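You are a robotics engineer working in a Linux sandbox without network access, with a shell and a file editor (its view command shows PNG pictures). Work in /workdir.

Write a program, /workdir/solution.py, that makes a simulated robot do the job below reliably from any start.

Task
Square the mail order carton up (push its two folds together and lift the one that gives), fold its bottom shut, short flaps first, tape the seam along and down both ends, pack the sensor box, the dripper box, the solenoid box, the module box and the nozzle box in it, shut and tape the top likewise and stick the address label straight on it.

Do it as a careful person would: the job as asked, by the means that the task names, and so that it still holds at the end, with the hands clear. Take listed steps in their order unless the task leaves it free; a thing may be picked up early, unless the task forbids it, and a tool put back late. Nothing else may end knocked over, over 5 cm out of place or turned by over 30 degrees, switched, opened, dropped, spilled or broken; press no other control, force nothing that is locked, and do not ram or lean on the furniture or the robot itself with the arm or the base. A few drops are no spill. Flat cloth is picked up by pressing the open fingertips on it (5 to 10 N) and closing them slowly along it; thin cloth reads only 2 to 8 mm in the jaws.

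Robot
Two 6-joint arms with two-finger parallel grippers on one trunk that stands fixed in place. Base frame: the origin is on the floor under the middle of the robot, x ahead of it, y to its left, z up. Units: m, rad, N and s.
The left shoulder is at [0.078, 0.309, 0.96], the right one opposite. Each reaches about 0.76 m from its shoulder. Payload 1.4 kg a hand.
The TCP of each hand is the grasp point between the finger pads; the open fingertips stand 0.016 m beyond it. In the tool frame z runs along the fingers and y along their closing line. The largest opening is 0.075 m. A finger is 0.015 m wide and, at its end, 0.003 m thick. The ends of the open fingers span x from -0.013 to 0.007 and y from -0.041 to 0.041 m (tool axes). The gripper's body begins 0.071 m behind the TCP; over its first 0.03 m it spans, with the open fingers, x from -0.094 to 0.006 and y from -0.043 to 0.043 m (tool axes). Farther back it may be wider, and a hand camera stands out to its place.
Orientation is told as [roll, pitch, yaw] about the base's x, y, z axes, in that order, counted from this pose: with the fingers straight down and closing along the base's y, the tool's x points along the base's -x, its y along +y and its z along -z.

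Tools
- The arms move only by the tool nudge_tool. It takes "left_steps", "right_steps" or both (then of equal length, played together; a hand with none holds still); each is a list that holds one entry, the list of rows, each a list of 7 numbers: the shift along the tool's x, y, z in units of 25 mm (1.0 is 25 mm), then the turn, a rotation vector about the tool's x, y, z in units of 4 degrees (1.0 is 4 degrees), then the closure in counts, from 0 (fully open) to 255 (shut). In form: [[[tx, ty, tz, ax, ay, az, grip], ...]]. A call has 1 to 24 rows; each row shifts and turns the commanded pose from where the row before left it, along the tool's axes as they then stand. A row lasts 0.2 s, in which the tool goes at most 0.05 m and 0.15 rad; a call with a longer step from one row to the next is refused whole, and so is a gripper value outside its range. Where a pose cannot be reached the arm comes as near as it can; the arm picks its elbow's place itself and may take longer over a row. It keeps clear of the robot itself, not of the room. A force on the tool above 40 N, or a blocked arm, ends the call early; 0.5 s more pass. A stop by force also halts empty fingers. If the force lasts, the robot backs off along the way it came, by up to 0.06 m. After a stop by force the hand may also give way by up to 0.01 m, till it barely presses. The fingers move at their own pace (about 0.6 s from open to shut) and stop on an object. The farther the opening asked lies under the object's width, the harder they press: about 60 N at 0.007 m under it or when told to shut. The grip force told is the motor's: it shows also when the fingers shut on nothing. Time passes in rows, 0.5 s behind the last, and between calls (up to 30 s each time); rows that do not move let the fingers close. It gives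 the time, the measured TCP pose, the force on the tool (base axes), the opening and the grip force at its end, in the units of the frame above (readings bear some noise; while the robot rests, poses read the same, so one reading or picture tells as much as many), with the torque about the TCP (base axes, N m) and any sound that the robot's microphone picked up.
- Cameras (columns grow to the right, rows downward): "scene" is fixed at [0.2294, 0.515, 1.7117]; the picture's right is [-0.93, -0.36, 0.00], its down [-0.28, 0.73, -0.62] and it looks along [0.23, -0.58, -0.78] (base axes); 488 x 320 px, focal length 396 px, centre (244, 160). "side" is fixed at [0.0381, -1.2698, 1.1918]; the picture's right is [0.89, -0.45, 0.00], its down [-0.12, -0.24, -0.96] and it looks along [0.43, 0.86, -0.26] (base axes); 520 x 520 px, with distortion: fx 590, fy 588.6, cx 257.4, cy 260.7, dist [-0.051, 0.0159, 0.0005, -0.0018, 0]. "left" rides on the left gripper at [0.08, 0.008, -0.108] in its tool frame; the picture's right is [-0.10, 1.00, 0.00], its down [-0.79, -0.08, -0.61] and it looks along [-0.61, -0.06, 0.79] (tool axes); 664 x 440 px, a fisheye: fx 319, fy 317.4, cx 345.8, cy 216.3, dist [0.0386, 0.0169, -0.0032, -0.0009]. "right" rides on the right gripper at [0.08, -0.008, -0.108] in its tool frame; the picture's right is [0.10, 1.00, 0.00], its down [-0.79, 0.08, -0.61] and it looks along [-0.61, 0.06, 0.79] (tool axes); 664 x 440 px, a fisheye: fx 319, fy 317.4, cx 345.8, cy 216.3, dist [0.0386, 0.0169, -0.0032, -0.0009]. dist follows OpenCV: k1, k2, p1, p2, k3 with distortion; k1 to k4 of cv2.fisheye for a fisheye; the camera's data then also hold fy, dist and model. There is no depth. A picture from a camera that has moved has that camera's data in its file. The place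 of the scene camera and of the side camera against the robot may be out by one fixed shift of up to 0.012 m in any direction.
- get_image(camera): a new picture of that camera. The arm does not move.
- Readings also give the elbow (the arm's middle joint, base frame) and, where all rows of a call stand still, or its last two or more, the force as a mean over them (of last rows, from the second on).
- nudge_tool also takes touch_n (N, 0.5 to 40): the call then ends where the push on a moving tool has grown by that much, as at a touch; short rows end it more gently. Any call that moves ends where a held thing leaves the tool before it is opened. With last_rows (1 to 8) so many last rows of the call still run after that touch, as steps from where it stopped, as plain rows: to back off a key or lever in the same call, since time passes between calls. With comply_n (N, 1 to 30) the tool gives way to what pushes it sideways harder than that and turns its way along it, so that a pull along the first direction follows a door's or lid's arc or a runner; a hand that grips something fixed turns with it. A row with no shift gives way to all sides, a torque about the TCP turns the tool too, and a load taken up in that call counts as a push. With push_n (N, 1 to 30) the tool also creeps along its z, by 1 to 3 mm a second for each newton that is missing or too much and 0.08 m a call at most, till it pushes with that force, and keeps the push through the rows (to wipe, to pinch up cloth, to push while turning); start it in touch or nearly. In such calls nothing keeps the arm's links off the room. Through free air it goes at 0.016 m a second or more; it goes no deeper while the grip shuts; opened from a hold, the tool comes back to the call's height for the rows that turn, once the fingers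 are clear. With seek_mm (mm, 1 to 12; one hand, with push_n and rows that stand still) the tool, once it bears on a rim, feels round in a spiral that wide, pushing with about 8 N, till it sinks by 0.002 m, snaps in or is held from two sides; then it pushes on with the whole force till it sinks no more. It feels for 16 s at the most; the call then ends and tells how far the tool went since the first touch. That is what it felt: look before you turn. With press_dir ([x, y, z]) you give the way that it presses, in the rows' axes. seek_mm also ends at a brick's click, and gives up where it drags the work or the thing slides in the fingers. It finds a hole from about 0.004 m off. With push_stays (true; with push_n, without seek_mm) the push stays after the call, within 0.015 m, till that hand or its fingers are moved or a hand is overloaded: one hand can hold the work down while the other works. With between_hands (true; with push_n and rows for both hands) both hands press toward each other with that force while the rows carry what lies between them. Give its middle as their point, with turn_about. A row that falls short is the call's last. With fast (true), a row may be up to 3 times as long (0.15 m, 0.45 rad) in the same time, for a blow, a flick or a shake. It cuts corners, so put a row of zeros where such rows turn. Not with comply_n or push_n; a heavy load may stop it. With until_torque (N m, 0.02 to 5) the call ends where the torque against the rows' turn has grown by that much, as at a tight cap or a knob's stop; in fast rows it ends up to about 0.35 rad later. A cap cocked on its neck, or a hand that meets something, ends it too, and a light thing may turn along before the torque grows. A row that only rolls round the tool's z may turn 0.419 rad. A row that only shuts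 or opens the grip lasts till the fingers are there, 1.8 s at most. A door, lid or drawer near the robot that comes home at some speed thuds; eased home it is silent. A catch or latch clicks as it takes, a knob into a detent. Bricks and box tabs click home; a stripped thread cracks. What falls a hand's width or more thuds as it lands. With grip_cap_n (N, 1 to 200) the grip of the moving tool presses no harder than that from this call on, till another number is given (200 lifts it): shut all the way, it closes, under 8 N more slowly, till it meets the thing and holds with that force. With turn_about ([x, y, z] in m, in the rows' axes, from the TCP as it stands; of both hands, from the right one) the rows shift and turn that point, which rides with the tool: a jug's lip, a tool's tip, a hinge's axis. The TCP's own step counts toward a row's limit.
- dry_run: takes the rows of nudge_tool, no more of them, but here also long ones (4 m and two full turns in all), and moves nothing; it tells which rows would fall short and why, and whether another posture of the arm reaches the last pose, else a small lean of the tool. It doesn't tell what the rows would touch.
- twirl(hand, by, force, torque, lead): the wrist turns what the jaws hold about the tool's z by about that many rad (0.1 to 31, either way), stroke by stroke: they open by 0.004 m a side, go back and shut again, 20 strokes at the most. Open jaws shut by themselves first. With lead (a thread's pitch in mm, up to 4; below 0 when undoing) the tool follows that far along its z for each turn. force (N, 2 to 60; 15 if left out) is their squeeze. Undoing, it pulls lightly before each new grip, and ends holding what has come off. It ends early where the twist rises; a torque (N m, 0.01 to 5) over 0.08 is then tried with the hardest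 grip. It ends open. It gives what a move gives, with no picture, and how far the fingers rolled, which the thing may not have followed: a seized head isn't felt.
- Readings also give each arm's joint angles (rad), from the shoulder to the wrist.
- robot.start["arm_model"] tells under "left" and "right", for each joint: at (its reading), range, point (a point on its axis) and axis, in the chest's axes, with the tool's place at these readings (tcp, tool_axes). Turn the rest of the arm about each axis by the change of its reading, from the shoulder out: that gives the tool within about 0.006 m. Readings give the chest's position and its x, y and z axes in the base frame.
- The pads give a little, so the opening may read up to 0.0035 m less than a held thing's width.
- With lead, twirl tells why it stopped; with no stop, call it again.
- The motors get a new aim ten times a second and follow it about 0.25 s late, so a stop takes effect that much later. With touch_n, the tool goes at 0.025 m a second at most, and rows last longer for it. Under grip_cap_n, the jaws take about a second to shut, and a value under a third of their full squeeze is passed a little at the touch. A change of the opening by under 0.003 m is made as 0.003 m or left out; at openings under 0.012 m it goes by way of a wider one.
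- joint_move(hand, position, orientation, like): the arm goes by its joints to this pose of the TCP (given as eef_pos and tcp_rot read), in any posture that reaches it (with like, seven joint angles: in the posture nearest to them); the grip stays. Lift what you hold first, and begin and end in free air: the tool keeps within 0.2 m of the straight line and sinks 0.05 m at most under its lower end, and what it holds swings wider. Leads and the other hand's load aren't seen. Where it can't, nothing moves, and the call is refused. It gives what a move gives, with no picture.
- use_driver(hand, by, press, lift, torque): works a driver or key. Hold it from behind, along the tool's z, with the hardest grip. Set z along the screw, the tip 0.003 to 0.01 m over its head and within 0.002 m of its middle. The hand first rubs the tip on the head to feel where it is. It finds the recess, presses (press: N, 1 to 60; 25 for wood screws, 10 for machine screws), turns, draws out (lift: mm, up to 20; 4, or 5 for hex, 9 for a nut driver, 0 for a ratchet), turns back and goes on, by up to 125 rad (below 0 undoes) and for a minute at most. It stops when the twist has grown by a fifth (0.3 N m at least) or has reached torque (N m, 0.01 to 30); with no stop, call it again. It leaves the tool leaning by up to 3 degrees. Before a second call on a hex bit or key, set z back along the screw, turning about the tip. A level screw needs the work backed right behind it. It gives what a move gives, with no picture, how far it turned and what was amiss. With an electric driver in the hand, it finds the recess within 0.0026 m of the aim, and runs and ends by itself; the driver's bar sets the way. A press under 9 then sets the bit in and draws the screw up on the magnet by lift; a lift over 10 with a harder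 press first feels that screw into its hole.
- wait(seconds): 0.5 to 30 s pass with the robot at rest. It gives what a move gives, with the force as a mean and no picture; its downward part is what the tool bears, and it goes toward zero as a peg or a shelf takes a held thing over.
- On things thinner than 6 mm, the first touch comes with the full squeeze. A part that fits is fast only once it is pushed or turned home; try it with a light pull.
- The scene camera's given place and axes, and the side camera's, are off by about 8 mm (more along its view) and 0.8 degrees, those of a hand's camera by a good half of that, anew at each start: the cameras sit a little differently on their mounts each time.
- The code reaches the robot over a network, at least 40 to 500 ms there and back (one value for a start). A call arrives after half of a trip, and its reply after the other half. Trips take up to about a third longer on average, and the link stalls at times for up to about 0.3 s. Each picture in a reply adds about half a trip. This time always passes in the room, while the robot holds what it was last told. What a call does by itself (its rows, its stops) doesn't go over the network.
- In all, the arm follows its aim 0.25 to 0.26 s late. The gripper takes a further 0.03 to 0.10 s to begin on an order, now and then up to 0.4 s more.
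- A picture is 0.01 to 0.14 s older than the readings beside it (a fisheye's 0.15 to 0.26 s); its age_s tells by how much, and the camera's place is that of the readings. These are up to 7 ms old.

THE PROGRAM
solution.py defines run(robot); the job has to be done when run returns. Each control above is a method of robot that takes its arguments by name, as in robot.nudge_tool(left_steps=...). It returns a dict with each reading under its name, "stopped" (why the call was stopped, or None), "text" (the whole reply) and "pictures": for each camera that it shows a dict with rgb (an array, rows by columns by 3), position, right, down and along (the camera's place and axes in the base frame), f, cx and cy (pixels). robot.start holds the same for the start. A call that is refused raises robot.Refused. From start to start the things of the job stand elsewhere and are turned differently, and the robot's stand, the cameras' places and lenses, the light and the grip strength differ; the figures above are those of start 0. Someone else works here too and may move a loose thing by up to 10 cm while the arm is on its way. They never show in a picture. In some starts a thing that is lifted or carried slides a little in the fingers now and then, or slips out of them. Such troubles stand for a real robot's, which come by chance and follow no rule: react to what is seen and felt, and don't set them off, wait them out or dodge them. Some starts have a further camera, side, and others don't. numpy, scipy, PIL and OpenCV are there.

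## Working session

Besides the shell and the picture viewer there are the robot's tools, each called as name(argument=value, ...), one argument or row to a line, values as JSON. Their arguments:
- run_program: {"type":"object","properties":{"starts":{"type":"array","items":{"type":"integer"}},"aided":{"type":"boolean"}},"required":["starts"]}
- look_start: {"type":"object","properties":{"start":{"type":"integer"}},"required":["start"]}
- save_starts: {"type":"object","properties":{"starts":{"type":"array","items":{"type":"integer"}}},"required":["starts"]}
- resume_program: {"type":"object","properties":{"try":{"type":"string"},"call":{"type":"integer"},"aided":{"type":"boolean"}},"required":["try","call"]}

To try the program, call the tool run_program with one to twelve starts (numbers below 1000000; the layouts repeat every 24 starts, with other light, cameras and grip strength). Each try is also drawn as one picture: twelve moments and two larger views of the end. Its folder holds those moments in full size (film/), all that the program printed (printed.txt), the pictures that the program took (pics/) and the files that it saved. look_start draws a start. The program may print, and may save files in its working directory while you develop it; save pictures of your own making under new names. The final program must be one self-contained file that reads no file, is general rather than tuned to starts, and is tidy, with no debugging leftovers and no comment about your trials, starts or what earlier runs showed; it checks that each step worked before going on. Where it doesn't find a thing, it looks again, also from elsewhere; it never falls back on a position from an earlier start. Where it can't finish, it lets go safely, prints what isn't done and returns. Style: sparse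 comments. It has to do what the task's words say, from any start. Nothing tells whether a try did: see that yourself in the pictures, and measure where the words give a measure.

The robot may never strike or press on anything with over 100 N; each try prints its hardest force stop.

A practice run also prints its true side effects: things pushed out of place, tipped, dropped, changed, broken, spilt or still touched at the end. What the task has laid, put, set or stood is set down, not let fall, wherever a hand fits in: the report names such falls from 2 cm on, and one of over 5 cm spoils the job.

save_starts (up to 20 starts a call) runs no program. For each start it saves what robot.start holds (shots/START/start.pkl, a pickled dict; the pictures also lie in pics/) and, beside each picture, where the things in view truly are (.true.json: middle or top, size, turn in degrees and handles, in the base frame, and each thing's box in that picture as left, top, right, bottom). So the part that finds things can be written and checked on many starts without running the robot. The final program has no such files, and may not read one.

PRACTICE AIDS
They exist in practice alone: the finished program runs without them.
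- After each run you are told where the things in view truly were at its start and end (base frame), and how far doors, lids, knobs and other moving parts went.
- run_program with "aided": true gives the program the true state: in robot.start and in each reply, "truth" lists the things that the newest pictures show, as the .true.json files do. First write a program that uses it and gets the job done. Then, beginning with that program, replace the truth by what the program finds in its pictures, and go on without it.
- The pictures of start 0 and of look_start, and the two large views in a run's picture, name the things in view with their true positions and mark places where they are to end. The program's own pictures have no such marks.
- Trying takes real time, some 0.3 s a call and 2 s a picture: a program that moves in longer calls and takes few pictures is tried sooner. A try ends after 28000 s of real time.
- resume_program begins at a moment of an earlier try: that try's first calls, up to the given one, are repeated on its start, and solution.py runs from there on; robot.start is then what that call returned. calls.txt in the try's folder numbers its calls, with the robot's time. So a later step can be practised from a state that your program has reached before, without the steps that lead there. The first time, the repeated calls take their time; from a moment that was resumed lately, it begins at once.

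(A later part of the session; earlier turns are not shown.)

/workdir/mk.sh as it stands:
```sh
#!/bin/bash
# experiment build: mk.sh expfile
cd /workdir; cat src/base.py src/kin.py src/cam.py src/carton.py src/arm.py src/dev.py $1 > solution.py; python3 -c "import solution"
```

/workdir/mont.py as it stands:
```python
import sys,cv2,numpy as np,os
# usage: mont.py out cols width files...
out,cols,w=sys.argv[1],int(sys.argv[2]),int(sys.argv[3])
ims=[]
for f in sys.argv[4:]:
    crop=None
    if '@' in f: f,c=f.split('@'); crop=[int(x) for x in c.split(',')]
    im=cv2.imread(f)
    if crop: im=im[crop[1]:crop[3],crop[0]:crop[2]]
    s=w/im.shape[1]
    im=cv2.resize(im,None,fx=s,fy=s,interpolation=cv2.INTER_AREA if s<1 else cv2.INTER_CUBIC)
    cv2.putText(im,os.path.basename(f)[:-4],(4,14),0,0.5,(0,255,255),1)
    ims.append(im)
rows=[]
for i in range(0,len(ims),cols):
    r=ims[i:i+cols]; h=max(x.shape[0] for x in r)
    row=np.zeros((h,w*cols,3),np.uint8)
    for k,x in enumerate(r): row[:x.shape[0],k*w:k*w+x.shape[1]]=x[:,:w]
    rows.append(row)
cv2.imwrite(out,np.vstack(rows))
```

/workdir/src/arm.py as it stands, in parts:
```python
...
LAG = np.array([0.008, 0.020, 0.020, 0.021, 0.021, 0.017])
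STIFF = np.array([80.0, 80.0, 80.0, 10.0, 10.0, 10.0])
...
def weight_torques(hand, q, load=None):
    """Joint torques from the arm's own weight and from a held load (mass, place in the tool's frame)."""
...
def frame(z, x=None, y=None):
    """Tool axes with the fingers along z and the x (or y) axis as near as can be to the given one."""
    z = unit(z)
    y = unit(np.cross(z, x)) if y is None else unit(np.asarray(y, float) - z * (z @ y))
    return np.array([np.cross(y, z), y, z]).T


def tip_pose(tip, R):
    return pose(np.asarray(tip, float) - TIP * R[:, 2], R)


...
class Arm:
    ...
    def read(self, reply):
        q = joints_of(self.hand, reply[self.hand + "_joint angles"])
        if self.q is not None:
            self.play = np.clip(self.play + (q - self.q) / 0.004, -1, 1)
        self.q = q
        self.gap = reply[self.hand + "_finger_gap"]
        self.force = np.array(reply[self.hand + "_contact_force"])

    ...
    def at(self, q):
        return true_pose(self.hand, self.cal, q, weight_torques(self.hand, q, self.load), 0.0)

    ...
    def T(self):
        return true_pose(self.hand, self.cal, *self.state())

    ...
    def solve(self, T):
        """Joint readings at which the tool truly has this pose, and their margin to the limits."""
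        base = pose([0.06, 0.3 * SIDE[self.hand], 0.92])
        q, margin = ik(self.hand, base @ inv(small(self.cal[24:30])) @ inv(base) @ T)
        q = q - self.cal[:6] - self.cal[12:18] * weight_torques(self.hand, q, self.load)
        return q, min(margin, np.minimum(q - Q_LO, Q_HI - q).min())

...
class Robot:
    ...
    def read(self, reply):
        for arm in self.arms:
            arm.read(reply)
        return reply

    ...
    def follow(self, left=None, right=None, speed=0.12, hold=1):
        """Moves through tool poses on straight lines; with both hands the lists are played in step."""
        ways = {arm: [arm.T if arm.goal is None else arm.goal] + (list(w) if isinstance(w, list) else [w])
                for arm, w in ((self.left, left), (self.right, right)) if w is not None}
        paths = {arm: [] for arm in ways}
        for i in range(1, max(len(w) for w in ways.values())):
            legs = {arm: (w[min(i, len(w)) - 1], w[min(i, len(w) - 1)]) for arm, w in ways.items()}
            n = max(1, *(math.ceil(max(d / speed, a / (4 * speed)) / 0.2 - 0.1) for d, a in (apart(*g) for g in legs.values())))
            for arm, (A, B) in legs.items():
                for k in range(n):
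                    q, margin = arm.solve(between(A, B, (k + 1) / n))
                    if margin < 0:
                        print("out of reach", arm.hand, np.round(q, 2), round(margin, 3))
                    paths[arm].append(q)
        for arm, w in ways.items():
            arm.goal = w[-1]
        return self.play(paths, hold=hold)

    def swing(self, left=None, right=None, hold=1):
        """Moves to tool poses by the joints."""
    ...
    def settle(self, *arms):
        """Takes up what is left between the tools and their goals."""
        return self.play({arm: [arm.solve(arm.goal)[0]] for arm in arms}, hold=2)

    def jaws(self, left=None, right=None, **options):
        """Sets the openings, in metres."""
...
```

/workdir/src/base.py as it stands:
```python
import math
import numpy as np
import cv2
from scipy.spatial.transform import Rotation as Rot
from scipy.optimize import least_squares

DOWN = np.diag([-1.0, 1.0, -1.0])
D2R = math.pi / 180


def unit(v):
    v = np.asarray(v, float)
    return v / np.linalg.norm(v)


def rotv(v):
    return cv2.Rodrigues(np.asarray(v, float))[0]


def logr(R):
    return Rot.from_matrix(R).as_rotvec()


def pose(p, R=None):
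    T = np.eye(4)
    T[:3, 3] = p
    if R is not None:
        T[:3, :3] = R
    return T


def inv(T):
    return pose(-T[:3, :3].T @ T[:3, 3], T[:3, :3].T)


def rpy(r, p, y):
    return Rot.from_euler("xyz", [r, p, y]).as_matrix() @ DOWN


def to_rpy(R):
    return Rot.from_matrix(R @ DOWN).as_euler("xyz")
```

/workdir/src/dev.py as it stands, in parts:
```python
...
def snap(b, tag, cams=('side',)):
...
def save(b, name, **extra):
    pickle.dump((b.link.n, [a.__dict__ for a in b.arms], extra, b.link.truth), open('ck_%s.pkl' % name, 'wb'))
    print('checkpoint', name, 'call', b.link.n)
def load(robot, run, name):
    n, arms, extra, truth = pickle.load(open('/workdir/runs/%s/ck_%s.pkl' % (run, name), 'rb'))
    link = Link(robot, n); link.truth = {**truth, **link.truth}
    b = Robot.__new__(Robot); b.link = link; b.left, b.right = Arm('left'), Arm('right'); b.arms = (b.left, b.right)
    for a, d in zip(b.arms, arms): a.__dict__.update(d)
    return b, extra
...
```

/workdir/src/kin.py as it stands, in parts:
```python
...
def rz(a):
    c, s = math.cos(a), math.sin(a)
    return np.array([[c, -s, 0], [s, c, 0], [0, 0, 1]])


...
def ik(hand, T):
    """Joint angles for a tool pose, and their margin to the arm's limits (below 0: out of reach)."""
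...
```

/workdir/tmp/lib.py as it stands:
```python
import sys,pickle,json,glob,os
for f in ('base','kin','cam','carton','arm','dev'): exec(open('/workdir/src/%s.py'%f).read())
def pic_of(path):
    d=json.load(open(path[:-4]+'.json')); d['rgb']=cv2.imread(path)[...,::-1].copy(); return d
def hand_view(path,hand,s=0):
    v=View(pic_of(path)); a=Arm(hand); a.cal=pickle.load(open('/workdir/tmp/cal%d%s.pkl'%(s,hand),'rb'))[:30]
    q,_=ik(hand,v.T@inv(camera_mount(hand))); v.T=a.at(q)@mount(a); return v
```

```bash
cd /workdir/runs/010_start0 && python3 ../../mont.py ../../tmp/m.png 3 440 a_left.png@170,20,520,280 b_left.png@170,20,520,280 c_left.png@170,20,520,280 t25_side.png@60,160,420,440 t50_side.png@60,160,420,440 t100_side.png@60,160,420,440
cd /workdir; cat > exp7.py <<'EOF'
def run(robot):
    b,_=load(robot,'010_start0','up'); L,R=b.arms
    c=np.array([0.54,-0.185,0.74]); RR=frame([0.4,0.65,-0.6],x=[-1,0.3,0])
    def arc(t,r=0.135): return tip_pose(c+[-0.02,-0.12-r*math.cos(t*D2R),0.002+r*math.sin(t*D2R)-0.008*math.cos(t*D2R)],RR)
    def st(tag):
        b.link.get_image(camera='right'); T=b.link.truth
        print(tag,[(k[7:12],T[k]['now']) for k in ('carton right wall','carton back wall','carton left wall')],T['carton']['centre'],T['carton']['tilt'],R.force)
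    st('0')
    for t in (85,70,55):
        b.follow(right=arc(t),speed=0.05,hold=2); st('back%d'%t)
    for top in (115,135,155):
        b.follow(right=[arc(t) for t in range(60,top+1,5)],speed=0.08,hold=4); st('top%d'%top); snap(b,'top%d'%top)
        b.follow(right=[arc(t) for t in range(top,54,-5)],speed=0.08,hold=4); st('back')
        b.link.wait(seconds=10); st('later')
EOF
./mk.sh exp7.py
```

```text
(no output)
```

View /workdir/tmp/m.png

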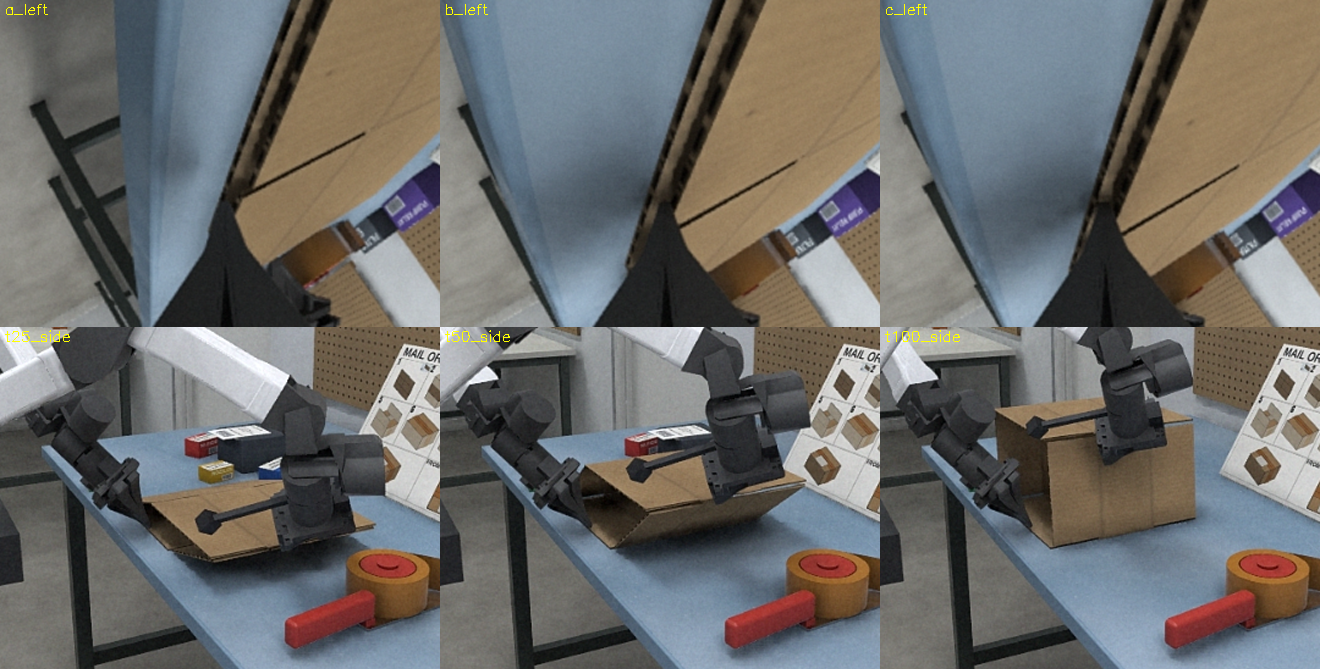

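resume_program(
  try="010_start0",
  call=26,
  aided=true,
)

```text
start 0: the program ran to its end; ended at 101 s after 29 calls; force stops 0; side effects: order carton front bottom is still touched; picture: runs/011_start0/film.png
truly, at the start (base frame, m): mail order carton middle [0.53, -0.195, 0.742], turned -90.0 degrees; sensor box middle [0.725, -0.097, 0.76], turned -152.0 degrees; mail order carton inside top [0.485, -0.195, 0.828], turned -90.0 degrees; dripper box middle [0.408, 0.034, 0.757], turned 169.0 degrees; solenoid box middle [0.668, 0.163, 0.76], turned 23.0 degrees; module box middle [0.424, 0.176, 0.756], turned -95.0 degrees; nozzle box middle [0.62, -0.018, 0.755], turned 13.0 degrees; address label middle [0.705, 0.045, 0.815], turned -90.0 degrees; mail order carton front bottom flap middle [0.436, -0.195, 0.742], turned to 0.0 degrees (shut 90.0, open 0.0); mail order carton left bottom flap middle [0.44, -0.16, 0.749], turned to 0.0 degrees (shut 90.0, open 0.0); mail order carton back bottom flap middle [0.436, -0.365, 0.752], turned to 0.0 degrees (shut 90.0, open 0.0); mail order carton left wall middle [0.53, -0.16, 0.749], turned to 2.0 degrees (shut 90.0, open 0.0); mail order carton right bottom flap middle [0.44, -0.4, 0.745], turned to -0.0 degrees (shut 90.0, open 0.0); mail order carton back wall middle [0.53, -0.365, 0.752], turned to 178.0 degrees (shut 90.0, open 0.0); mail order carton right wall middle [0.53, -0.4, 0.745], turned to 2.0 degrees (shut 90.0, open 0.0); mail order carton left top flap middle [0.62, -0.16, 0.749], turned to 0.0 degrees (shut 90.0, open 0.0)
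truly, at the end (base frame, m): mail order carton middle [0.548, -0.177, 0.743], turned -88.0 degrees; sensor box middle [0.73, -0.096, 0.76], turned -154.0 degrees; mail order carton inside top [0.502, -0.179, 0.829], turned -88.0 degrees; dripper box middle [0.408, 0.034, 0.757], turned 169.0 degrees; solenoid box middle [0.668, 0.163, 0.76], turned 23.0 degrees; module box middle [0.424, 0.176, 0.756], turned -95.0 degrees; nozzle box middle [0.624, -0.003, 0.755], turned 5.0 degrees; address label middle [0.705, 0.045, 0.815], turned -90.0 degrees; mail order carton front bottom flap middle [0.454, -0.181, 0.742], turned to 1.1 degrees (shut 90.0, open 0.0); mail order carton right bottom flap middle [0.46, -0.252, 0.813], turned to -0.0 degrees (shut 90.0, open 0.0); mail order carton right wall middle [0.55, -0.248, 0.815], turned to 125.8 degrees (shut 90.0, open 0.0); mail order carton back bottom flap middle [0.447, -0.081, 0.882], turned to 0.0 degrees (shut 90.0, open 0.0); mail order carton right top flap middle [0.639, -0.245, 0.816], turned to -0.0 degrees (shut 90.0, open 0.0); mail order carton left bottom flap middle [0.45, -0.01, 0.811], turned to 0.4 degrees (shut 90.0, open 0.0); mail order carton back wall middle [0.541, -0.077, 0.884], turned to 54.2 degrees (shut 90.0, open 0.0); mail order carton front top flap middle [0.642, -0.173, 0.745], turned to 0.1 degrees (shut 90.0, open 0.0)
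truly, parts that move: mail order carton front bottom flap turns from 90 (shut) to 0 (open) degrees: 0 at the start, 0 to 1.2 on the way, 1.1 at the end; mail order carton left bottom flap turns from 90 (shut) to 0 (open) degrees: 0 at the start, 0 to 0.4 on the way, 0.4 at the end; mail order carton back bottom flap turns from 90 (shut) to 0 (open) degrees: 0 at the start, 0 to 0 on the way, 0 at the end; mail order carton left wall turns from 90 (shut) to 0 (open) degrees: 2 at the start, 2 to 77.9 on the way, 77.9 at the end; mail order carton right bottom flap turns from 90 (shut) to 0 (open) degrees: -0 at the start, -0 to -0 on the way, -0 at the end; mail order carton back wall turns from 90 (shut) to 0 (open) degrees: 178 at the start, 45 to 178 on the way, 54.2 at the end; mail order carton right wall turns from 90 (shut) to 0 (open) degrees: 2 at the start, 2 to 135 on the way, 125.8 at the end; mail order carton left top flap turns from 90 (shut) to 0 (open) degrees: 0 at the start, 0 to 0 on the way, 0 at the end
0 [('right', 95.6), ('back ', 84.4), ('left ', 38.1)] [0.54, -0.185, 0.742] 0 [ 5.3 -5.6 -0.3]
back85 [('right', 85.5), ('back ', 94.5), ('left ', 38.1)] [0.54, -0.185, 0.742] 0 [-5.9  2.5  0.5]
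back70 [('right', 70.6), ('back ', 109.4), ('left ', 38.1)] [0.54, -0.185, 0.742] 0 [-5.8  3.8  0.2]
back55 [('right', 56.6), ('back ', 123.4), ('left ', 38.1)] [0.54, -0.185, 0.742] 0 [-5.4  6.3  0.5]
top115 [('right', 117.9), ('back ', 62.1), ('left ', 38.1)] [0.54, -0.185, 0.742] 0 [ 5.1 -4.1 -1.1]
[36] top115 [0.54, -0.185, 0.742] -88.0 0 wall 118 bot [-0.0, -0.0, 0.0, 0.4] top [0.1, -0.0, 0.0, 0.0]
      l err mm [0.2 0.3 1.1] deg [ 0.7 -1.2 -0.1] F [-1.2 -2.4 11.2] gap 0.0
      r err mm [-4.4 -4.1 -7.3] deg [-0.1  1.3 -0.5] F [ 5.1 -4.1 -1.1] gap 0.0
back [('right', 57.3), ('back ', 122.7), ('left ', 38.1)] [0.541, -0.185, 0.742] 0 [-6.2  5.5  0.4]
later [('right', 57.3), ('back ', 122.7), ('left ', 38.1)] [0.541, -0.185, 0.742] 0 [-6.2  5.5  0.4]
top135 [('right', 134.9), ('back ', 45.1), ('left ', 38.1)] [0.541, -0.185, 0.742] 0 [-0.8 -4.5  3.2]
[43] top135 [0.541, -0.185, 0.742] -88.0 0 wall 135 bot [0.3, -0.0, 0.0, 0.4] top [0.1, -0.0, -1.2, 0.0]
      l err mm [0.1 0.2 1.1] deg [ 0.7 -1.1 -0.1] F [-0.6 -3.7 10.4] gap 0.0
      r err mm [-4.4 -9.  -3.3] deg [-0.3  1.4 -1.1] F [-0.8 -4.5  3.2] gap 0.0
back [('right', 77.9), ('back ', 102.1), ('left ', 77.9)] [0.541, -0.185, 0.742] 0 [-6.8  5.4  0.2]
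later [('right', 77.9), ('back ', 102.1), ('left ', 77.9)] [0.541, -0.185, 0.742] 0 [-6.8  5.4  0.2]
top155 [('right', 135.0), ('back ', 45.0), ('left ', 77.9)] [0.548, -0.177, 0.742] 0 [ -9.9 -15.2  17.1]
[50] top155 [0.548, -0.177, 0.742] -88.0 0 wall 135 bot [-0.0, -0.0, 0.0, 0.4] top [0.1, -0.0, -6.5, 0.0]
      l err mm [4.4 4.6 0.2] deg [ 1.2 -1.5  0.4] F [ 1.2 -2.5  9.1] gap 0.0
      r err mm [  1.8 -25.3  29.5] deg [ 2.4  0.6 -2.7] F [ -9.9 -15.2  17.1] gap 0.0
back [('right', 126.4), ('back ', 53.6), ('left ', 77.9)] [0.548, -0.177, 0.743] 1 [-6.3  5.4  0.5]
later [('right', 125.8), ('back ', 54.2), ('left ', 77.9)] [0.548, -0.177, 0.743] 1 [-6.3  5.4  0.5]
```

```bash
cd /workdir
cat > tmp/kg.py <<'EOF'
exec(open('/workdir/tmp/lib.py').read())
ROL=np.array([0.143,-0.051,0]); HND=np.array([-0.06,-0.017,0])
def grasp(g,rev):
    z=np.array([math.sin(g),0,-math.cos(g)]); return pose(HND,frame(z,y=[0,-1 if rev else 1,0]))
def gun(p,s,beta):
    Z=np.array([0,0,1.]); gx=-Z*math.cos(beta)+s*math.sin(beta); gy=-s*math.cos(beta)-Z*math.sin(beta)
    R=np.array([gx,gy,np.cross(gx,gy)]).T
    return pose(p-R@ROL,R)
res=[]
for rev in (0,1):
  for g in (-20,0,15,30,45,60):
    G=grasp(g*D2R,rev)
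    for psi in range(0,360,15):
      s=rz(psi*D2R)[:,0]; best=None
      for cx in (0.42,0.46,0.5,0.54):
        for cy in (-0.1,-0.18,-0.26):
          m=9
          for H in (0.845,0.93):
            c=np.array([cx,cy,H])
            for a,dz,bs in ((-0.135,-0.05,(-40,-20,0,20)),(-0.135,0.01,(-40,-20,0,20)),(0,0.01,(-55,-40,-20,0)),(0.135,0.01,(-55,)),(0.135,-0.05,(-55,)),(0.15,-0.05,(-25,))):
                m=min(m,max(ik('right',gun(c+s*a+[0,0,dz],s,b*D2R)@G)[1] for b in bs))
                if best and m<best[0]: break
          if best is None or m>best[0]: best=(m,cx,cy)
      res.append((rev,g,psi)+best)
for rev in (0,1):
  print('rev',rev); print('     ',' '.join('%4d'%p for p in range(0,360,15)))
  for g in (-20,0,15,30,45,60):
    print('%4d '%g,' '.join('%4d'%(r[3]/D2R) if r[3]>-0.2 else '   .' for r in res if r[0]==rev and r[1]==g))
# pickup
for rev in (0,1):
  for g in (-20,0,15,30,45,60):
    print(rev,g,[[int(ik('right',pose([x,y,0.769],rz(yaw*D2R))@grasp(g*D2R,rev))[1]/D2R) for yaw in (-40,-10,10,30,60,90)] for x,y in ((0.564,-0.616),(0.5,-0.55),(0.48,-0.4))])
EOF
python3 tmp/kg.py
```

```text
rev 0
         0   15   30   45   60   75   90  105  120  135  150  165  180  195  210  225  240  255  270  285  300  315  330  345
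 -20     .    .    .    .    .    .    .    .    .    .    .    .    .    .    .    .    .    .    .    .    .    .    .    .
   0     .    .    .    .    .    .    .    .    .    .    .    .    .    .    .    .    .    .    .    .    .    .    .    .
  15     .    .    .    .    .    .    .    .    .    .    .    3    6    .    .    .    .    .    .    .    .    .    .    .
  30     .    .    .    .    .    .    .    .    .    .  -10    0   10    3    .    .    .    .    .    .    .    .    .    .
  45     .    .    .    .    .    .    .    .    .    .   -9   -2    5   11    .    .    .    .    .    .    .    .    .    .
  60     .    .    .    .    .    .    .    .    .    .    .    0   12    5   -2    .    .    .    .    .    .    .    .    .
rev 1
         0   15   30   45   60   75   90  105  120  135  150  165  180  195  210  225  240  255  270  285  300  315  330  345
 -20     .    .    .    .    .    .   -8   -6   -4    .    .    .    .    .    .    .    .    .    .    .    .    .    .    .
   0     .    .    .   -9   11   22   30   32   24   10   -1  -11    .    .    .    .    .    .    .    .    .    .    .    .
  15     .    .    .    .    .    8   26   37   38   35   21    2   -4    .    .    .    .    .    .    .    .    .    .    .
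  30     .    .    .    .    .    .   -4   27   36   39   32    9    2    .    .    .    .    .    .    .    .    .    .    .
  45     .    .    .    .    .    .    .   -4   29   37   34   26    8    5    .    .    .    .    .    .    .    .    .    .
  60     .    .    .    .    .    .    .    .    0   27   31   31   22    7    .    .    .    .    .    .    .    .    .    .
0 -20 [[-69, -72, -69, -61, -45, -25], [-18, -21, -18, -12, 3, 1], [17, 12, 13, 18, 31, 19]]
0 0 [[-25, -31, -35, -40, -46, -49], [25, 19, 15, 10, 4, -2], [46, 44, 43, 42, 40, 13]]
0 15 [[10, 1, -10, -26, -50, -70], [57, 52, 40, 25, 1, -18], [62, 63, 64, 57, 36, 7]]
0 30 [[46, 33, 12, -14, -57, -93], [65, 71, 65, 38, -5, -40], [47, 45, 51, 62, 30, 0]]
0 45 [[71, 63, 34, -4, -68, -116], [48, 55, 52, 44, -15, -63], [34, 30, 38, 49, 23, -12]]
0 60 [[47, 57, 40, 2, -83, -139], [32, 41, 40, 29, -31, -86], [24, 19, 28, 35, 12, -29]]
1 -20 [[-55, -37, -34, -39, -46, -49], [-53, -39, -19, 1, 5, 1], [-36, -56, -35, -14, 16, 44]]
1 0 [[-54, -33, -11, -21, -52, -78], [-51, -35, -12, 9, 0, -26], [-30, -54, -29, -5, 25, 28]]
1 15 [[-53, -32, -8, -11, -60, -100], [-50, -33, -8, 13, -7, -47], [-26, -53, -26, -1, 31, 12]]
1 30 [[-54, -32, -7, -5, -70, -122], [-50, -33, -7, 17, -18, -69], [-25, -53, -24, 1, 36, -5]]
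1 45 [[-55, -35, -10, -2, -82, -142], [-51, -35, -9, 19, -30, -90], [-26, -54, -26, 2, 38, -22]]
1 60 [[-56, -41, -18, -2, -97, -161], [-54, -41, -16, 20, -46, -109], [-33, -56, -33, -1, 28, -41]]
```

```bash
cd /workdir && cat >> src/dev.py <<'EOF'
ROL=np.array([0.143,-0.051,0])
def gun_at(p,s,beta):
    beta*=D2R
    Z=np.array([0,0,1.]); gx=-Z*math.cos(beta)+s*math.sin(beta); gy=-s*math.cos(beta)-Z*math.sin(beta)
    R=np.array([gx,gy,np.cross(gx,gy)]).T
    return pose(p-R@ROL,R)
EOF
cat > exp8.py <<'EOF'
def run(robot):
    b,_=load(robot,'009_start0','grip'); L,R=b.arms
    G=inv(pose([0.564,-0.616,0.769],rz(10*D2R)))@R.T
    R.load=(0.35,(inv(G)@[0.03,0,0,1])[:3])
    s=rz(190*D2R)[:,0]
    def g(p,be): return gun_at(np.array(p),s,be)@G
    def rep(tag,cams=('side',)):
        for c in cams:
            r=b.link.get_image(camera=c); cv2.imwrite('%s_%s.png'%(tag,c),r['pictures'][c]['rgb'][...,::-1])
        Tg=R.T@inv(G); t=b.link.truth['red tape gun']
        print(tag,'roller',(Tg@[*ROL,1])[:3],'dc',(t['centre']-Tg[:3,3])*1e3,'dh',(t['handles'][0]-(Tg@[-0.0935,-0.017,0,1])[:3])*1e3,'F',R.force,'dq',R.q-R.q_cmd,b.link.truth['carton']['centre'],[k for k in b.link.truth if 'tape' in k])
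    b.follow(right=pose([0,0.05,0.12])@R.T,hold=2); rep('up')
    p=np.array([0.60,-0.29,0.753+0.011])
    b.swing(right=g(p+[0,0,0.1],-20),hold=3); rep('over')
    b.jaws(left=0.03)
    RL=frame([0.55,-0.6,-0.6],x=[-0.3,1,0])
    b.swing(left=tip_pose([0.5,-0.15,0.82],RL)); b.follow(left=tip_pose([0.5,-0.15,0.752],RL),speed=0.05); L.push=np.array([0,0,-8.]); b.settle(L)
    b.follow(right=g(p+[0,0,0.02],-20),speed=0.05,hold=3); rep('near',('side','left'))
    b.follow(right=g(p+[0,0,-0.005],-20),speed=0.03,hold=3); rep('touch',('side','left'))
    R.point=(inv(G)@[*ROL,1])[:3]; R.push=np.array([0,0,-3.]); b.settle(R); rep('press',('side','left'))
    save(b,'press',G=G)
    for d in (0.04,0.08,0.14):
        b.follow(right=g(p+s*d,-20),speed=0.04,hold=3); rep('d%d'%(d*100),('side','left'))
    save(b,'run',G=G)
    R.push=None
    for k,(d,z,be) in enumerate(((0.16,0.02,-20),(0.18,0.04,-20),(0.18,0.06,0),(0.16,0.07,15))):
        b.follow(right=g(p+s*d+[0,0,z],be),speed=0.04,hold=3); rep('lift%d'%k,('side','left'))
EOF
./mk.sh exp8.py
```

```text
(no output)
```

resume_program(
  try="009_start0",
  call=17,
  aided=true,
)

```text
start 0: the program ran to its end; ended at 78 s after 40 calls; force stops 0; side effects: order carton left is still touched; order gun is still touched; picture: runs/012_start0/film.png
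truly, at the start (base frame, m): mail order carton middle [0.53, -0.195, 0.742], turned -90.0 degrees; sensor box middle [0.725, -0.097, 0.76], turned -152.0 degrees; mail order carton inside top [0.485, -0.195, 0.828], turned -90.0 degrees; dripper box middle [0.408, 0.034, 0.757], turned 169.0 degrees; solenoid box middle [0.668, 0.163, 0.76], turned 23.0 degrees; module box middle [0.424, 0.176, 0.756], turned -95.0 degrees; nozzle box middle [0.62, -0.018, 0.755], turned 13.0 degrees; address label middle [0.705, 0.045, 0.815], turned -90.0 degrees; mail order carton front bottom flap middle [0.436, -0.195, 0.742], turned to 0.0 degrees (shut 90.0, open 0.0); mail order carton left bottom flap middle [0.44, -0.16, 0.749], turned to 0.0 degrees (shut 90.0, open 0.0); mail order carton back bottom flap middle [0.436, -0.365, 0.752], turned to 0.0 degrees (shut 90.0, open 0.0); mail order carton left wall middle [0.53, -0.16, 0.749], turned to 2.0 degrees (shut 90.0, open 0.0); mail order carton right bottom flap middle [0.44, -0.4, 0.745], turned to -0.0 degrees (shut 90.0, open 0.0); mail order carton back wall middle [0.53, -0.365, 0.752], turned to 178.0 degrees (shut 90.0, open 0.0); mail order carton right wall middle [0.53, -0.4, 0.745], turned to 2.0 degrees (shut 90.0, open 0.0); mail order carton left top flap middle [0.62, -0.16, 0.749], turned to 0.0 degrees (shut 90.0, open 0.0)
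truly, at the end (base frame, m): mail order carton middle [0.531, -0.196, 0.742], turned -90.0 degrees; sensor box middle [0.725, -0.097, 0.76], turned -152.0 degrees; mail order carton inside top [0.487, -0.196, 0.828], turned -90.0 degrees; dripper box middle [0.408, 0.034, 0.757], turned 169.0 degrees; solenoid box middle [0.668, 0.163, 0.76], turned 23.0 degrees; module box middle [0.424, 0.176, 0.756], turned -95.0 degrees; nozzle box middle [0.62, -0.018, 0.755], turned 13.0 degrees; address label middle [0.705, 0.045, 0.815], turned -90.0 degrees; mail order carton left wall middle [0.531, -0.161, 0.749], turned to 2.0 degrees (shut 90.0, open 0.0); mail order carton left bottom flap middle [0.441, -0.161, 0.749], turned to 0.0 degrees (shut 90.0, open 0.0); mail order carton front bottom flap middle [0.437, -0.196, 0.742], turned to 0.0 degrees (shut 90.0, open 0.0); red tape gun middle [0.634, -0.334, 0.91], turned -27.0 degrees; mail order carton left top flap middle [0.621, -0.162, 0.749], turned to 0.0 degrees (shut 90.0, open 0.0); mail order carton front top flap middle [0.625, -0.197, 0.742], turned to 0.0 degrees (shut 90.0, open 0.0); mail order carton back top flap middle [0.625, -0.367, 0.751], turned to 0.5 degrees (shut 90.0, open 0.0); mail order carton back wall middle [0.531, -0.366, 0.752], turned to 178.0 degrees (shut 90.0, open 0.0)
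truly, parts that move: mail order carton front bottom flap turns from 90 (shut) to 0 (open) degrees: 0 at the start, 0 to 0 on the way, 0 at the end; mail order carton left bottom flap turns from 90 (shut) to 0 (open) degrees: 0 at the start, 0 to 0 on the way, 0 at the end; mail order carton back bottom flap turns from 90 (shut) to 0 (open) degrees: 0 at the start, 0 to 0 on the way, 0 at the end; mail order carton left wall turns from 90 (shut) to 0 (open) degrees: 2 at the start, 2 to 2 on the way, 2 at the end; mail order carton right bottom flap turns from 90 (shut) to 0 (open) degrees: -0 at the start, -0 to -0 on the way, -0 at the end; mail order carton back wall turns from 90 (shut) to 0 (open) degrees: 178 at the start, 178 to 178 on the way, 178 at the end; mail order carton right wall turns from 90 (shut) to 0 (open) degrees: 2 at the start, 2 to 2 on the way, 2 at the end; mail order carton left top flap turns from 90 (shut) to 0 (open) degrees: 0 at the start, 0 to 0 on the way, 0 at the end
531, -0.196, 0.742] ['red tape gun']
checkpoint run call 45
out of reach right [-0.48  0.55 -0.15 -0.07 -0.77  0.64] -0.009
lift0 roller [ 0.441 -0.32   0.774] dc [ 3.916 -1.157 -1.689] dh [ 3.121  0.021 -1.33 ] F [ 5.5 -3.4 -3.9] dq [ 0.004  0.054 -0.004 -0.042  0.043  0.024] [0.531, -0.196, 0.742] ['red tape gun']
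out of reach right [-0.49  0.53 -0.15 -0.05 -0.77  0.63] -0.027
out of reach right [-0.49  0.51 -0.14 -0.03 -0.76  0.61] -0.046
out of reach right [-0.5   0.5  -0.14 -0.01 -0.76  0.6 ] -0.065
out of reach right [-0.51  0.48 -0.13  0.01 -0.76  0.59] -0.084
lift1 roller [ 0.443 -0.337  0.79 ] dc [ 4.062 -0.526 -1.586] dh [ 3.294 -0.094 -1.442] F [ 6.  -4.1 -4.4] dq [ 0.002  0.053 -0.005 -0.035  0.043  0.018] [0.531, -0.196, 0.742] ['red tape gun']
out of reach right [-0.5   0.51 -0.19  0.04 -0.74  0.62] -0.113
out of reach right [-0.48  0.55 -0.25  0.07 -0.73  0.65] -0.144
out of reach right [-0.47  0.58 -0.31  0.11 -0.72  0.68] -0.179
out of reach right [-0.45  0.62 -0.38  0.14 -0.71  0.71] -0.217
out of reach right [-0.44  0.66 -0.45  0.19 -0.7   0.74] -0.259
out of reach right [-0.42  0.7  -0.53  0.23 -0.68  0.76] -0.305
out of reach right [-0.41  0.75 -0.62  0.28 -0.67  0.79] -0.358
out of reach right [-0.4   0.81 -0.73  0.35 -0.66  0.81] -0.418
out of reach right [-0.39  0.88 -0.86  0.42 -0.65  0.83] -0.492
out of reach right [-0.37  0.97 -1.05  0.52 -0.64  0.86] -0.595
out of reach right [-0.36  1.11 -1.31  0.67 -0.63  0.88] -0.741
lift2 roller [ 0.664 -0.422  0.796] dc [ 1.981 -1.534 -3.616] dh [ 2.261 -0.13  -4.104] F [-4.3  1.6 -5.3] dq [-0.007 -0.01   0.059 -0.051  0.039 -0.006] [0.531, -0.196, 0.742] ['red tape gun']
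out of reach right [-0.35  1.12 -1.31  0.67 -0.62  0.9 ] -0.742
out of reach right [-0.34  1.13 -1.31  0.67 -0.62  0.92] -0.744
out of reach right [-0.33  1.14 -1.31  0.67 -0.61  0.94] -0.746
out of reach right [-0.32  1.15 -1.31  0.68 -0.61  0.95] -0.749
out of reach right [-0.31  1.16 -1.31  0.68 -0.6   0.97] -0.753
out of reach right [-0.3   1.16 -1.31  0.69 -0.59  0.99] -0.757
out of reach right [-0.3   1.17 -1.31  0.69 -0.59  1.01] -0.761
out of reach right [-0.29  1.18 -1.31  0.7  -0.58  1.02] -0.767
out of reach right [-0.28  1.19 -1.31  0.7  -0.58  1.04] -0.772
out of reach right [-0.27  1.2  -1.31  0.71 -0.57  1.05] -0.847
lift3 roller [ 0.656 -0.377  0.769] dc [ 1.823 -1.017 -2.325] dh [ 1.536 -0.925 -2.796] F [-3.4  0.8  2.1] dq [-0.011 -0.049  0.022 -0.051 -0.003 -0.031] [0.531, -0.196, 0.742] ['red tape gun']
```

```bash
cd /workdir && cd runs/012_start0 && grep -v "out of reach" printed.txt | cut -c1-200 | head -12; python3 ../../mont.py ../../tmp/m.png 4 330 over_side.png@130,60,460,420 near_side.png@130,60,460,420 press_side.png@130,60,460,420 d4_side.png@130,60,460,420 d8_side.png@130,60,460,420 d14_side.png@130,60,460,420 lift0_side.png@130,60,460,420 lift1_side.png@130,60,460,420 lift2_side.png@130,60,460,420 lift3_side.png@130,60,460,420 d14_left.png@120,0,560,440 lift1_left.png@120,0,560,440
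```

```text
up roller [ 0.711 -0.59   0.87 ] dc [ 1.269  1.53  -4.031] dh [ 0.465  1.247 -3.238] F [-0.5 -0.1 -6.9] dq [-0.002  0.066  0.035  0.037  0.03  -0.02 ] [0.53, -0.195, 0.742] ['red tape gun']
over roller [ 0.686 -0.321  0.845] dc [ 2.352 -0.227 -3.877] dh [ 3.087  0.618 -3.819] F [-4.5  1.5 -4.1] dq [-0.004 -0.014  0.043 -0.039  0.092 -0.005] [0.53, -0.195, 0.742] ['red tape gun']
near roller [ 0.671 -0.315  0.771] dc [ 1.263  1.036 -2.779] dh [ 1.686  1.678 -2.724] F [-2.5  1.6 -2.9] dq [ 0.006 -0.005  0.031 -0.037  0.087  0.02 ] [0.531, -0.196, 0.742] ['red tape gun']
touch roller [ 0.669 -0.295  0.766] dc [ 2.018  0.937 -2.794] dh [ 1.06   0.195 -2.743] F [-5.8  2.8 -2.8] dq [ 0.003 -0.039  0.073 -0.056  0.019  0.01 ] [0.531, -0.196, 0.742] ['red tape gun']
press roller [ 0.67  -0.296  0.765] dc [ 1.193 -0.053 -1.382] dh [ 0.21  -0.054 -1.382] F [-4.   0.9  1.4] dq [-0.008 -0.055  0.073 -0.061 -0.064 -0.024] [0.531, -0.196, 0.742] ['red tape gun']
checkpoint press call 36
d4 roller [ 0.611 -0.313  0.766] dc [ 4.692 -1.475 -1.67 ] dh [ 3.723 -0.708 -1.922] F [10.  -3.7  2.4] dq [ 0.003  0.024 -0.024 -0.021 -0.014 -0.013] [0.531, -0.196, 0.742] ['red tape gun']
d8 roller [ 0.526 -0.3    0.765] dc [ 4.937  0.096 -1.351] dh [ 3.703 -0.255 -1.345] F [ 7.  -4.   2.3] dq [ 0.005  0.021 -0.008  0.008 -0.032  0.004] [0.531, -0.196, 0.742] ['red tape gun']
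d14 roller [ 0.468 -0.31   0.764] dc [ 4.235 -0.111 -0.104] dh [ 4.576 -0.334 -0.338] F [ 6.2 -3.1  0.3] dq [ 0.004  0.03  -0.018  0.012 -0.034  0.013] [0.531, -0.196, 0.742] ['red tape gun']
checkpoint run call 45
lift0 roller [ 0.441 -0.32   0.774] dc [ 3.916 -1.157 -1.689] dh [ 3.121  0.021 -1.33 ] F [ 5.5 -3.4 -3.9] dq [ 0.004  0.054 -0.004 -0.042  0.043  0.024] [0.531, -0.196, 0.742] ['red tape gun']
lift1 roller [ 0.443 -0.337  0.79 ] dc [ 4.062 -0.526 -1.586] dh [ 3.294 -0.094 -1.442] F [ 6.  -4.1 -4.4] dq [ 0.002  0.053 -0.005 -0.035  0.043  0.018] [0.531, -0.196, 0.742] ['red tape gun']
```

View /workdir/tmp/m.png

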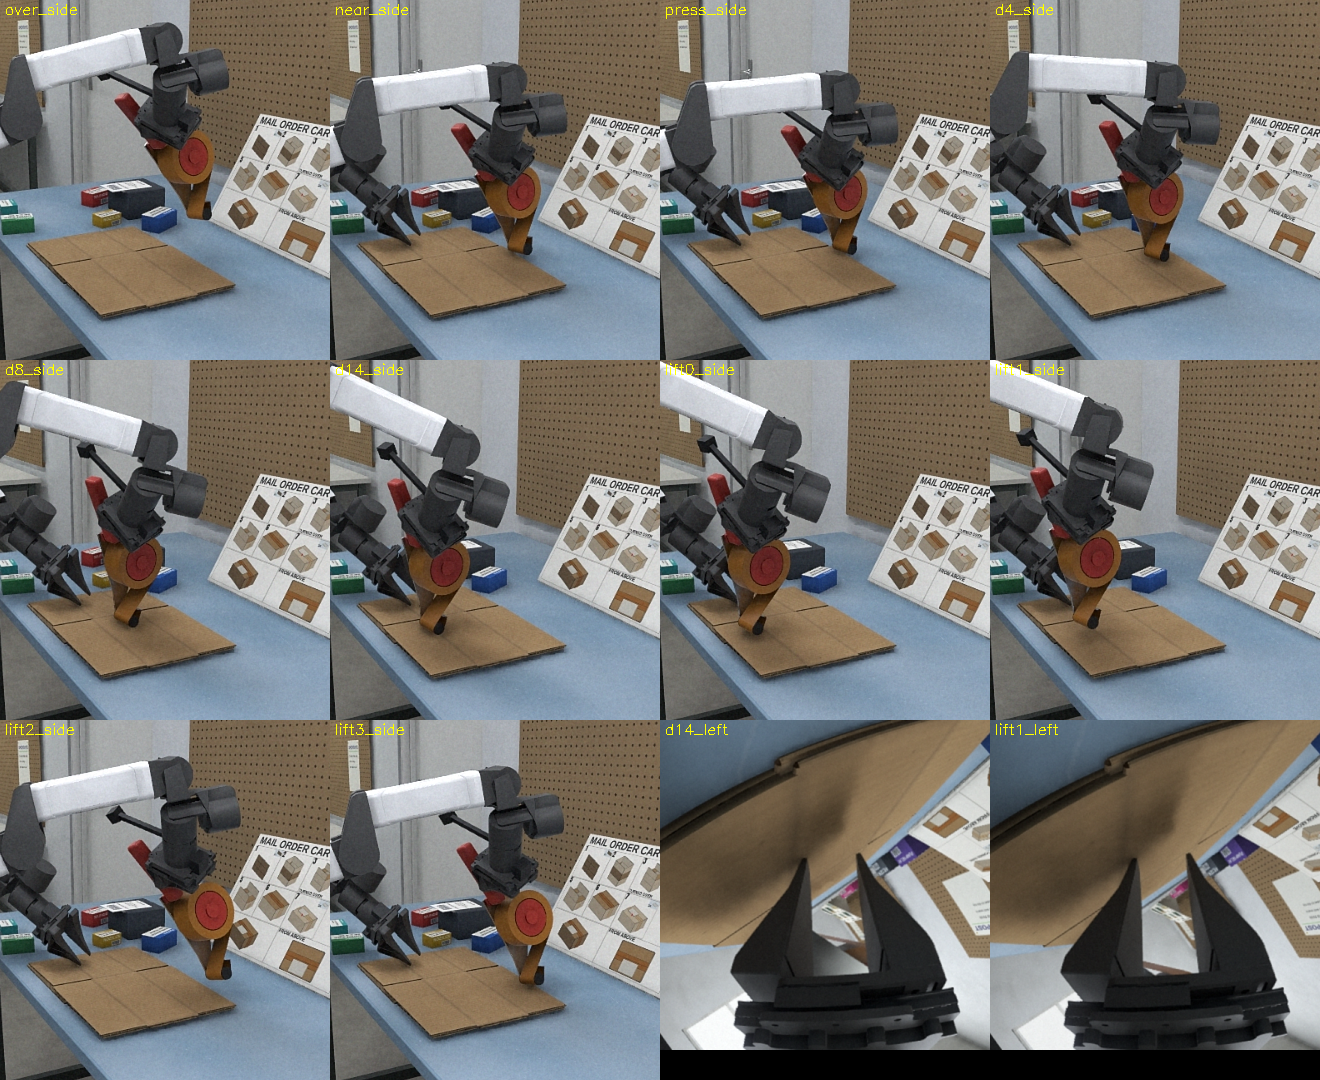

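```bash
cd /workdir && sed -i 's/                        print("out of reach", arm.hand, np.round(q, 2), round(margin, 3))/                        worst = min(worst, margin)/' src/arm.py && python3 - <<'EOF'
s=open('src/arm.py').read()
s=s.replace("        paths = {arm: [] for arm in ways}\n","        paths, worst = {arm: [] for arm in ways}, 0\n")
s=s.replace("        for arm, w in ways.items():\n            arm.goal = w[-1]\n","        if worst < 0:\n            print('out of reach by %.2f' % -worst, [p[-1].round(2) for p in paths.values()])\n        for arm, w in ways.items():\n            arm.goal = w[-1]\n")
open('src/arm.py','w').write(s)
EOF
cat >> src/dev.py <<'EOF'
def pics(b,tag,cams=('side',)):
    for c in cams:
        r=b.link.get_image(camera=c); cv2.imwrite('%s_%s.png'%(tag,c),r['pictures'][c]['rgb'][...,::-1])
EOF
cat > exp8.py <<'EOF'
def run(robot):
    b,_=load(robot,'009_start0','grip'); L,R=b.arms
    G=inv(pose([0.564,-0.616,0.769],rz(10*D2R)))@R.T
    R.load=(0.42,(inv(G)@[0.03,0,0,1])[:3])
    s=rz(195*D2R)[:,0]
    def g(p,be): return gun_at(np.array(p),s,be)@G
    log=[]
    def rep(tag,cams=('side',)):
        pics(b,tag,cams)
        Tg=R.T@inv(G); t=b.link.truth['red tape gun']
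        print(tag,'rol',(Tg@[*ROL,1])[:3],'axis z %.0f'%(math.asin(Tg[2,2])/D2R),'beta %.0f'%(math.asin(Tg[:3,0]@s)/D2R),'dc',((t['centre']-Tg[:3,3])*1e3).round(0),'F',R.force,'e',R.q-R.solve(R.goal)[0])
    b.follow(right=pose([0,0.05,0.12])@R.T,hold=2)
    p=np.array([0.55,-0.28,0.753+0.011])
    b.swing(right=g(p+[0,0,0.1],-45),hold=3)
    q0=R.solve(R.goal)[0]; print(q0)
    for c in (q0,R.solve(g(p+[-0.1,0,0.15],-60))[0],R.solve(pose([0.45,-0.45,0.9])@G)[0]):
        for d in (1,-1):
            for k in (-0.15*d,0):
                q=c+k*np.array([1,-1,1,-1,1,1])*0.7+[0,-0.1,0,-0.1,0,0]; b.swing(right=R.at(q),hold=4)
            log.append((R.q.copy(),R.q_cmd.copy(),np.sign(R.lead),R.force))
    pickle.dump((log,G),open('load.pkl','wb'))
    b.jaws(left=0.03)
    RL=frame([0.55,-0.6,-0.6],x=[-0.3,1,0])
    b.swing(left=tip_pose([0.5,-0.13,0.82],RL),right=g(p+[0,0,0.08],-45)); b.follow(left=tip_pose([0.5,-0.13,0.752],RL),speed=0.05); L.push=np.array([0,0,-8.]); b.settle(L)
    R.point=(inv(G)@[*ROL,1])[:3]
    b.follow(right=g(p+[0,0,0.02],-45),speed=0.05,hold=3); rep('near')
    save(b,'near',G=G)
    b.follow(right=g(p,-45),speed=0.03,hold=3)
    for F in (4,8,12):
        R.push=np.array([0,0,-F]); b.settle(R); b.link.wait(seconds=2); rep('press%d'%F)
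    b.follow(right=g(p+s*0.06,-45),speed=0.02,hold=3); rep('run')
    R.push=None
    b.follow(right=g(p+s*0.09+[0,0,0.05],-45),speed=0.04,hold=3); rep('lift',('side','scene'))
EOF
./mk.sh exp8.py
```

```text
(no output)
```

resume_program(
  try="009_start0",
  call=17,
  aided=true,
)

```text
start 0: the program ran to its end; ended at 100 s after 36 calls; force stops 0; side effects: order carton left is still touched; order gun is still touched; picture: runs/013_start0/film.png
truly, at the start (base frame, m): mail order carton middle [0.53, -0.195, 0.742], turned -90.0 degrees; sensor box middle [0.725, -0.097, 0.76], turned -152.0 degrees; mail order carton inside top [0.485, -0.195, 0.828], turned -90.0 degrees; dripper box middle [0.408, 0.034, 0.757], turned 169.0 degrees; solenoid box middle [0.668, 0.163, 0.76], turned 23.0 degrees; module box middle [0.424, 0.176, 0.756], turned -95.0 degrees; nozzle box middle [0.62, -0.018, 0.755], turned 13.0 degrees; address label middle [0.705, 0.045, 0.815], turned -90.0 degrees; mail order carton front bottom flap middle [0.436, -0.195, 0.742], turned to 0.0 degrees (shut 90.0, open 0.0); mail order carton left bottom flap middle [0.44, -0.16, 0.749], turned to 0.0 degrees (shut 90.0, open 0.0); mail order carton back bottom flap middle [0.436, -0.365, 0.752], turned to 0.0 degrees (shut 90.0, open 0.0); mail order carton left wall middle [0.53, -0.16, 0.749], turned to 2.0 degrees (shut 90.0, open 0.0); mail order carton right bottom flap middle [0.44, -0.4, 0.745], turned to -0.0 degrees (shut 90.0, open 0.0); mail order carton back wall middle [0.53, -0.365, 0.752], turned to 178.0 degrees (shut 90.0, open 0.0); mail order carton right wall middle [0.53, -0.4, 0.745], turned to 2.0 degrees (shut 90.0, open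 0.0); mail order carton left top flap middle [0.62, -0.16, 0.749], turned to 0.0 degrees (shut 90.0, open 0.0)
truly, at the end (base frame, m): mail order carton middle [0.531, -0.196, 0.742], turned -90.0 degrees; sensor box middle [0.725, -0.097, 0.76], turned -152.0 degrees; mail order carton inside top [0.487, -0.196, 0.828], turned -90.0 degrees; dripper box middle [0.408, 0.034, 0.757], turned 169.0 degrees; solenoid box middle [0.668, 0.163, 0.76], turned 23.0 degrees; module box middle [0.424, 0.176, 0.756], turned -95.0 degrees; nozzle box middle [0.62, -0.018, 0.755], turned 13.0 degrees; address label middle [0.705, 0.045, 0.815], turned -90.0 degrees; mail order carton left wall middle [0.531, -0.161, 0.749], turned to 2.0 degrees (shut 90.0, open 0.0); mail order carton left bottom flap middle [0.441, -0.161, 0.749], turned to 0.0 degrees (shut 90.0, open 0.0); mail order carton front bottom flap middle [0.437, -0.196, 0.742], turned to 0.0 degrees (shut 90.0, open 0.0); red tape gun middle [0.405, -0.321, 0.949], turned 15.0 degrees; mail order carton left top flap middle [0.621, -0.161, 0.749], turned to 0.0 degrees (shut 90.0, open 0.0); mail order carton front top flap middle [0.625, -0.197, 0.742], turned to 0.0 degrees (shut 90.0, open 0.0); mail order carton back wall middle [0.531, -0.366, 0.752], turned to 178.0 degrees (shut 90.0, open 0.0); mail order carton back bottom flap middle [0.437, -0.366, 0.752], turned to 0.0 degrees (shut 90.0, open 0.0)
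truly, parts that move: mail order carton front bottom flap turns from 90 (shut) to 0 (open) degrees: 0 at the start, 0 to 0 on the way, 0 at the end; mail order carton left bottom flap turns from 90 (shut) to 0 (open) degrees: 0 at the start, 0 to 0 on the way, 0 at the end; mail order carton back bottom flap turns from 90 (shut) to 0 (open) degrees: 0 at the start, 0 to 0 on the way, 0 at the end; mail order carton left wall turns from 90 (shut) to 0 (open) degrees: 2 at the start, 2 to 2 on the way, 2 at the end; mail order carton right bottom flap turns from 90 (shut) to 0 (open) degrees: -0 at the start, -0 to -0 on the way, -0 at the end; mail order carton back wall turns from 90 (shut) to 0 (open) degrees: 178 at the start, 178 to 178 on the way, 178 at the end; mail order carton right wall turns from 90 (shut) to 0 (open) degrees: 2 at the start, 2 to 2 on the way, 2 at the end; mail order carton left top flap turns from 90 (shut) to 0 (open) degrees: 0 at the start, 0 to 0 on the way, 0 at the end
[-0.458  0.513 -0.205 -0.142 -1.025  0.414]
near rol [ 0.548 -0.282  0.785] axis z 0 beta -45 dc [ 4. -1.  1.] F [ 0.  -1.2 -1.3] e [-0.003 -0.005  0.004  0.007  0.002 -0.009]
checkpoint near call 38
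press4 rol [ 0.546 -0.281  0.761] axis z -0 beta -45 dc [5. 0. 2.] F [-0.9  0.1  1.4] e [-0.002 -0.     0.011 -0.     0.002 -0.004]
press8 rol [ 0.545 -0.282  0.76 ] axis z -0 beta -44 dc [5. 0. 3.] F [-3.4  1.5  2.8] e [-0.002 -0.     0.013 -0.004  0.009  0.002]
press12 rol [ 0.544 -0.283  0.757] axis z -0 beta -44 dc [5. 0. 5.] F [-3.9  2.7  5.9] e [-0.002  0.007  0.002  0.007  0.016  0.005]
run rol [ 0.492 -0.298  0.756] axis z 1 beta -45 dc [5. 0. 6.] F [ 5.5 -1.2  6.1] e [-0.004  0.011  0.013 -0.027  0.01  -0.009]
lift rol [ 0.463 -0.302  0.81 ] axis z -1 beta -45 dc [ 4. -0.  2.] F [ 0.2  0.2 -7.4] e [-0.005  0.015  0.003 -0.003 -0.003 -0.002]
```

```bash
cd /workdir/runs/013_start0 && python3 ../../mont.py ../../tmp/m.png 4 330 near_side.png@180,200,380,400 press12_side.png@180,200,380,400 run_side.png@180,200,380,400 lift_side.png@180,200,380,400; cd /workdir; cat > tmp/ld.py <<'EOF'
exec(open('/workdir/tmp/lib.py').read())
log,G=pickle.load(open('runs/013_start0/load.pkl','rb'))
def res(x):
    out=[]
    for q,qc,d,F in log:
        tau=weight_torques('right',q,(x[0],(inv(G)@[x[1],x[2],x[3],1])[:3]))-weight_torques('right',q)
        out+=list(q-(qc+tau/STIFF-d*x[4:10]))
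    return np.r_[out,x[3]*0.3]
s=least_squares(res,np.r_[0.4,0.03,0,0,LAG]); print(s.x); print(s.fun[:-1].reshape(-1,6))
EOF
python3 tmp/ld.py
```

```text
[ 0.482 -0.006  0.013  0.021  0.002  0.022  0.02   0.013  0.024  0.01 ]
[[ 0.002  0.01  -0.004  0.013  0.003 -0.011]
 [-0.009 -0.002 -0.     0.008  0.001 -0.012]
 [-0.003 -0.006  0.012  0.006  0.001 -0.001]
 [-0.001  0.012  0.002  0.012  0.007 -0.012]
 [-0.012  0.006  0.003  0.001 -0.007 -0.006]
 [-0.002  0.     0.01  -0.01  -0.011  0.005]]
```

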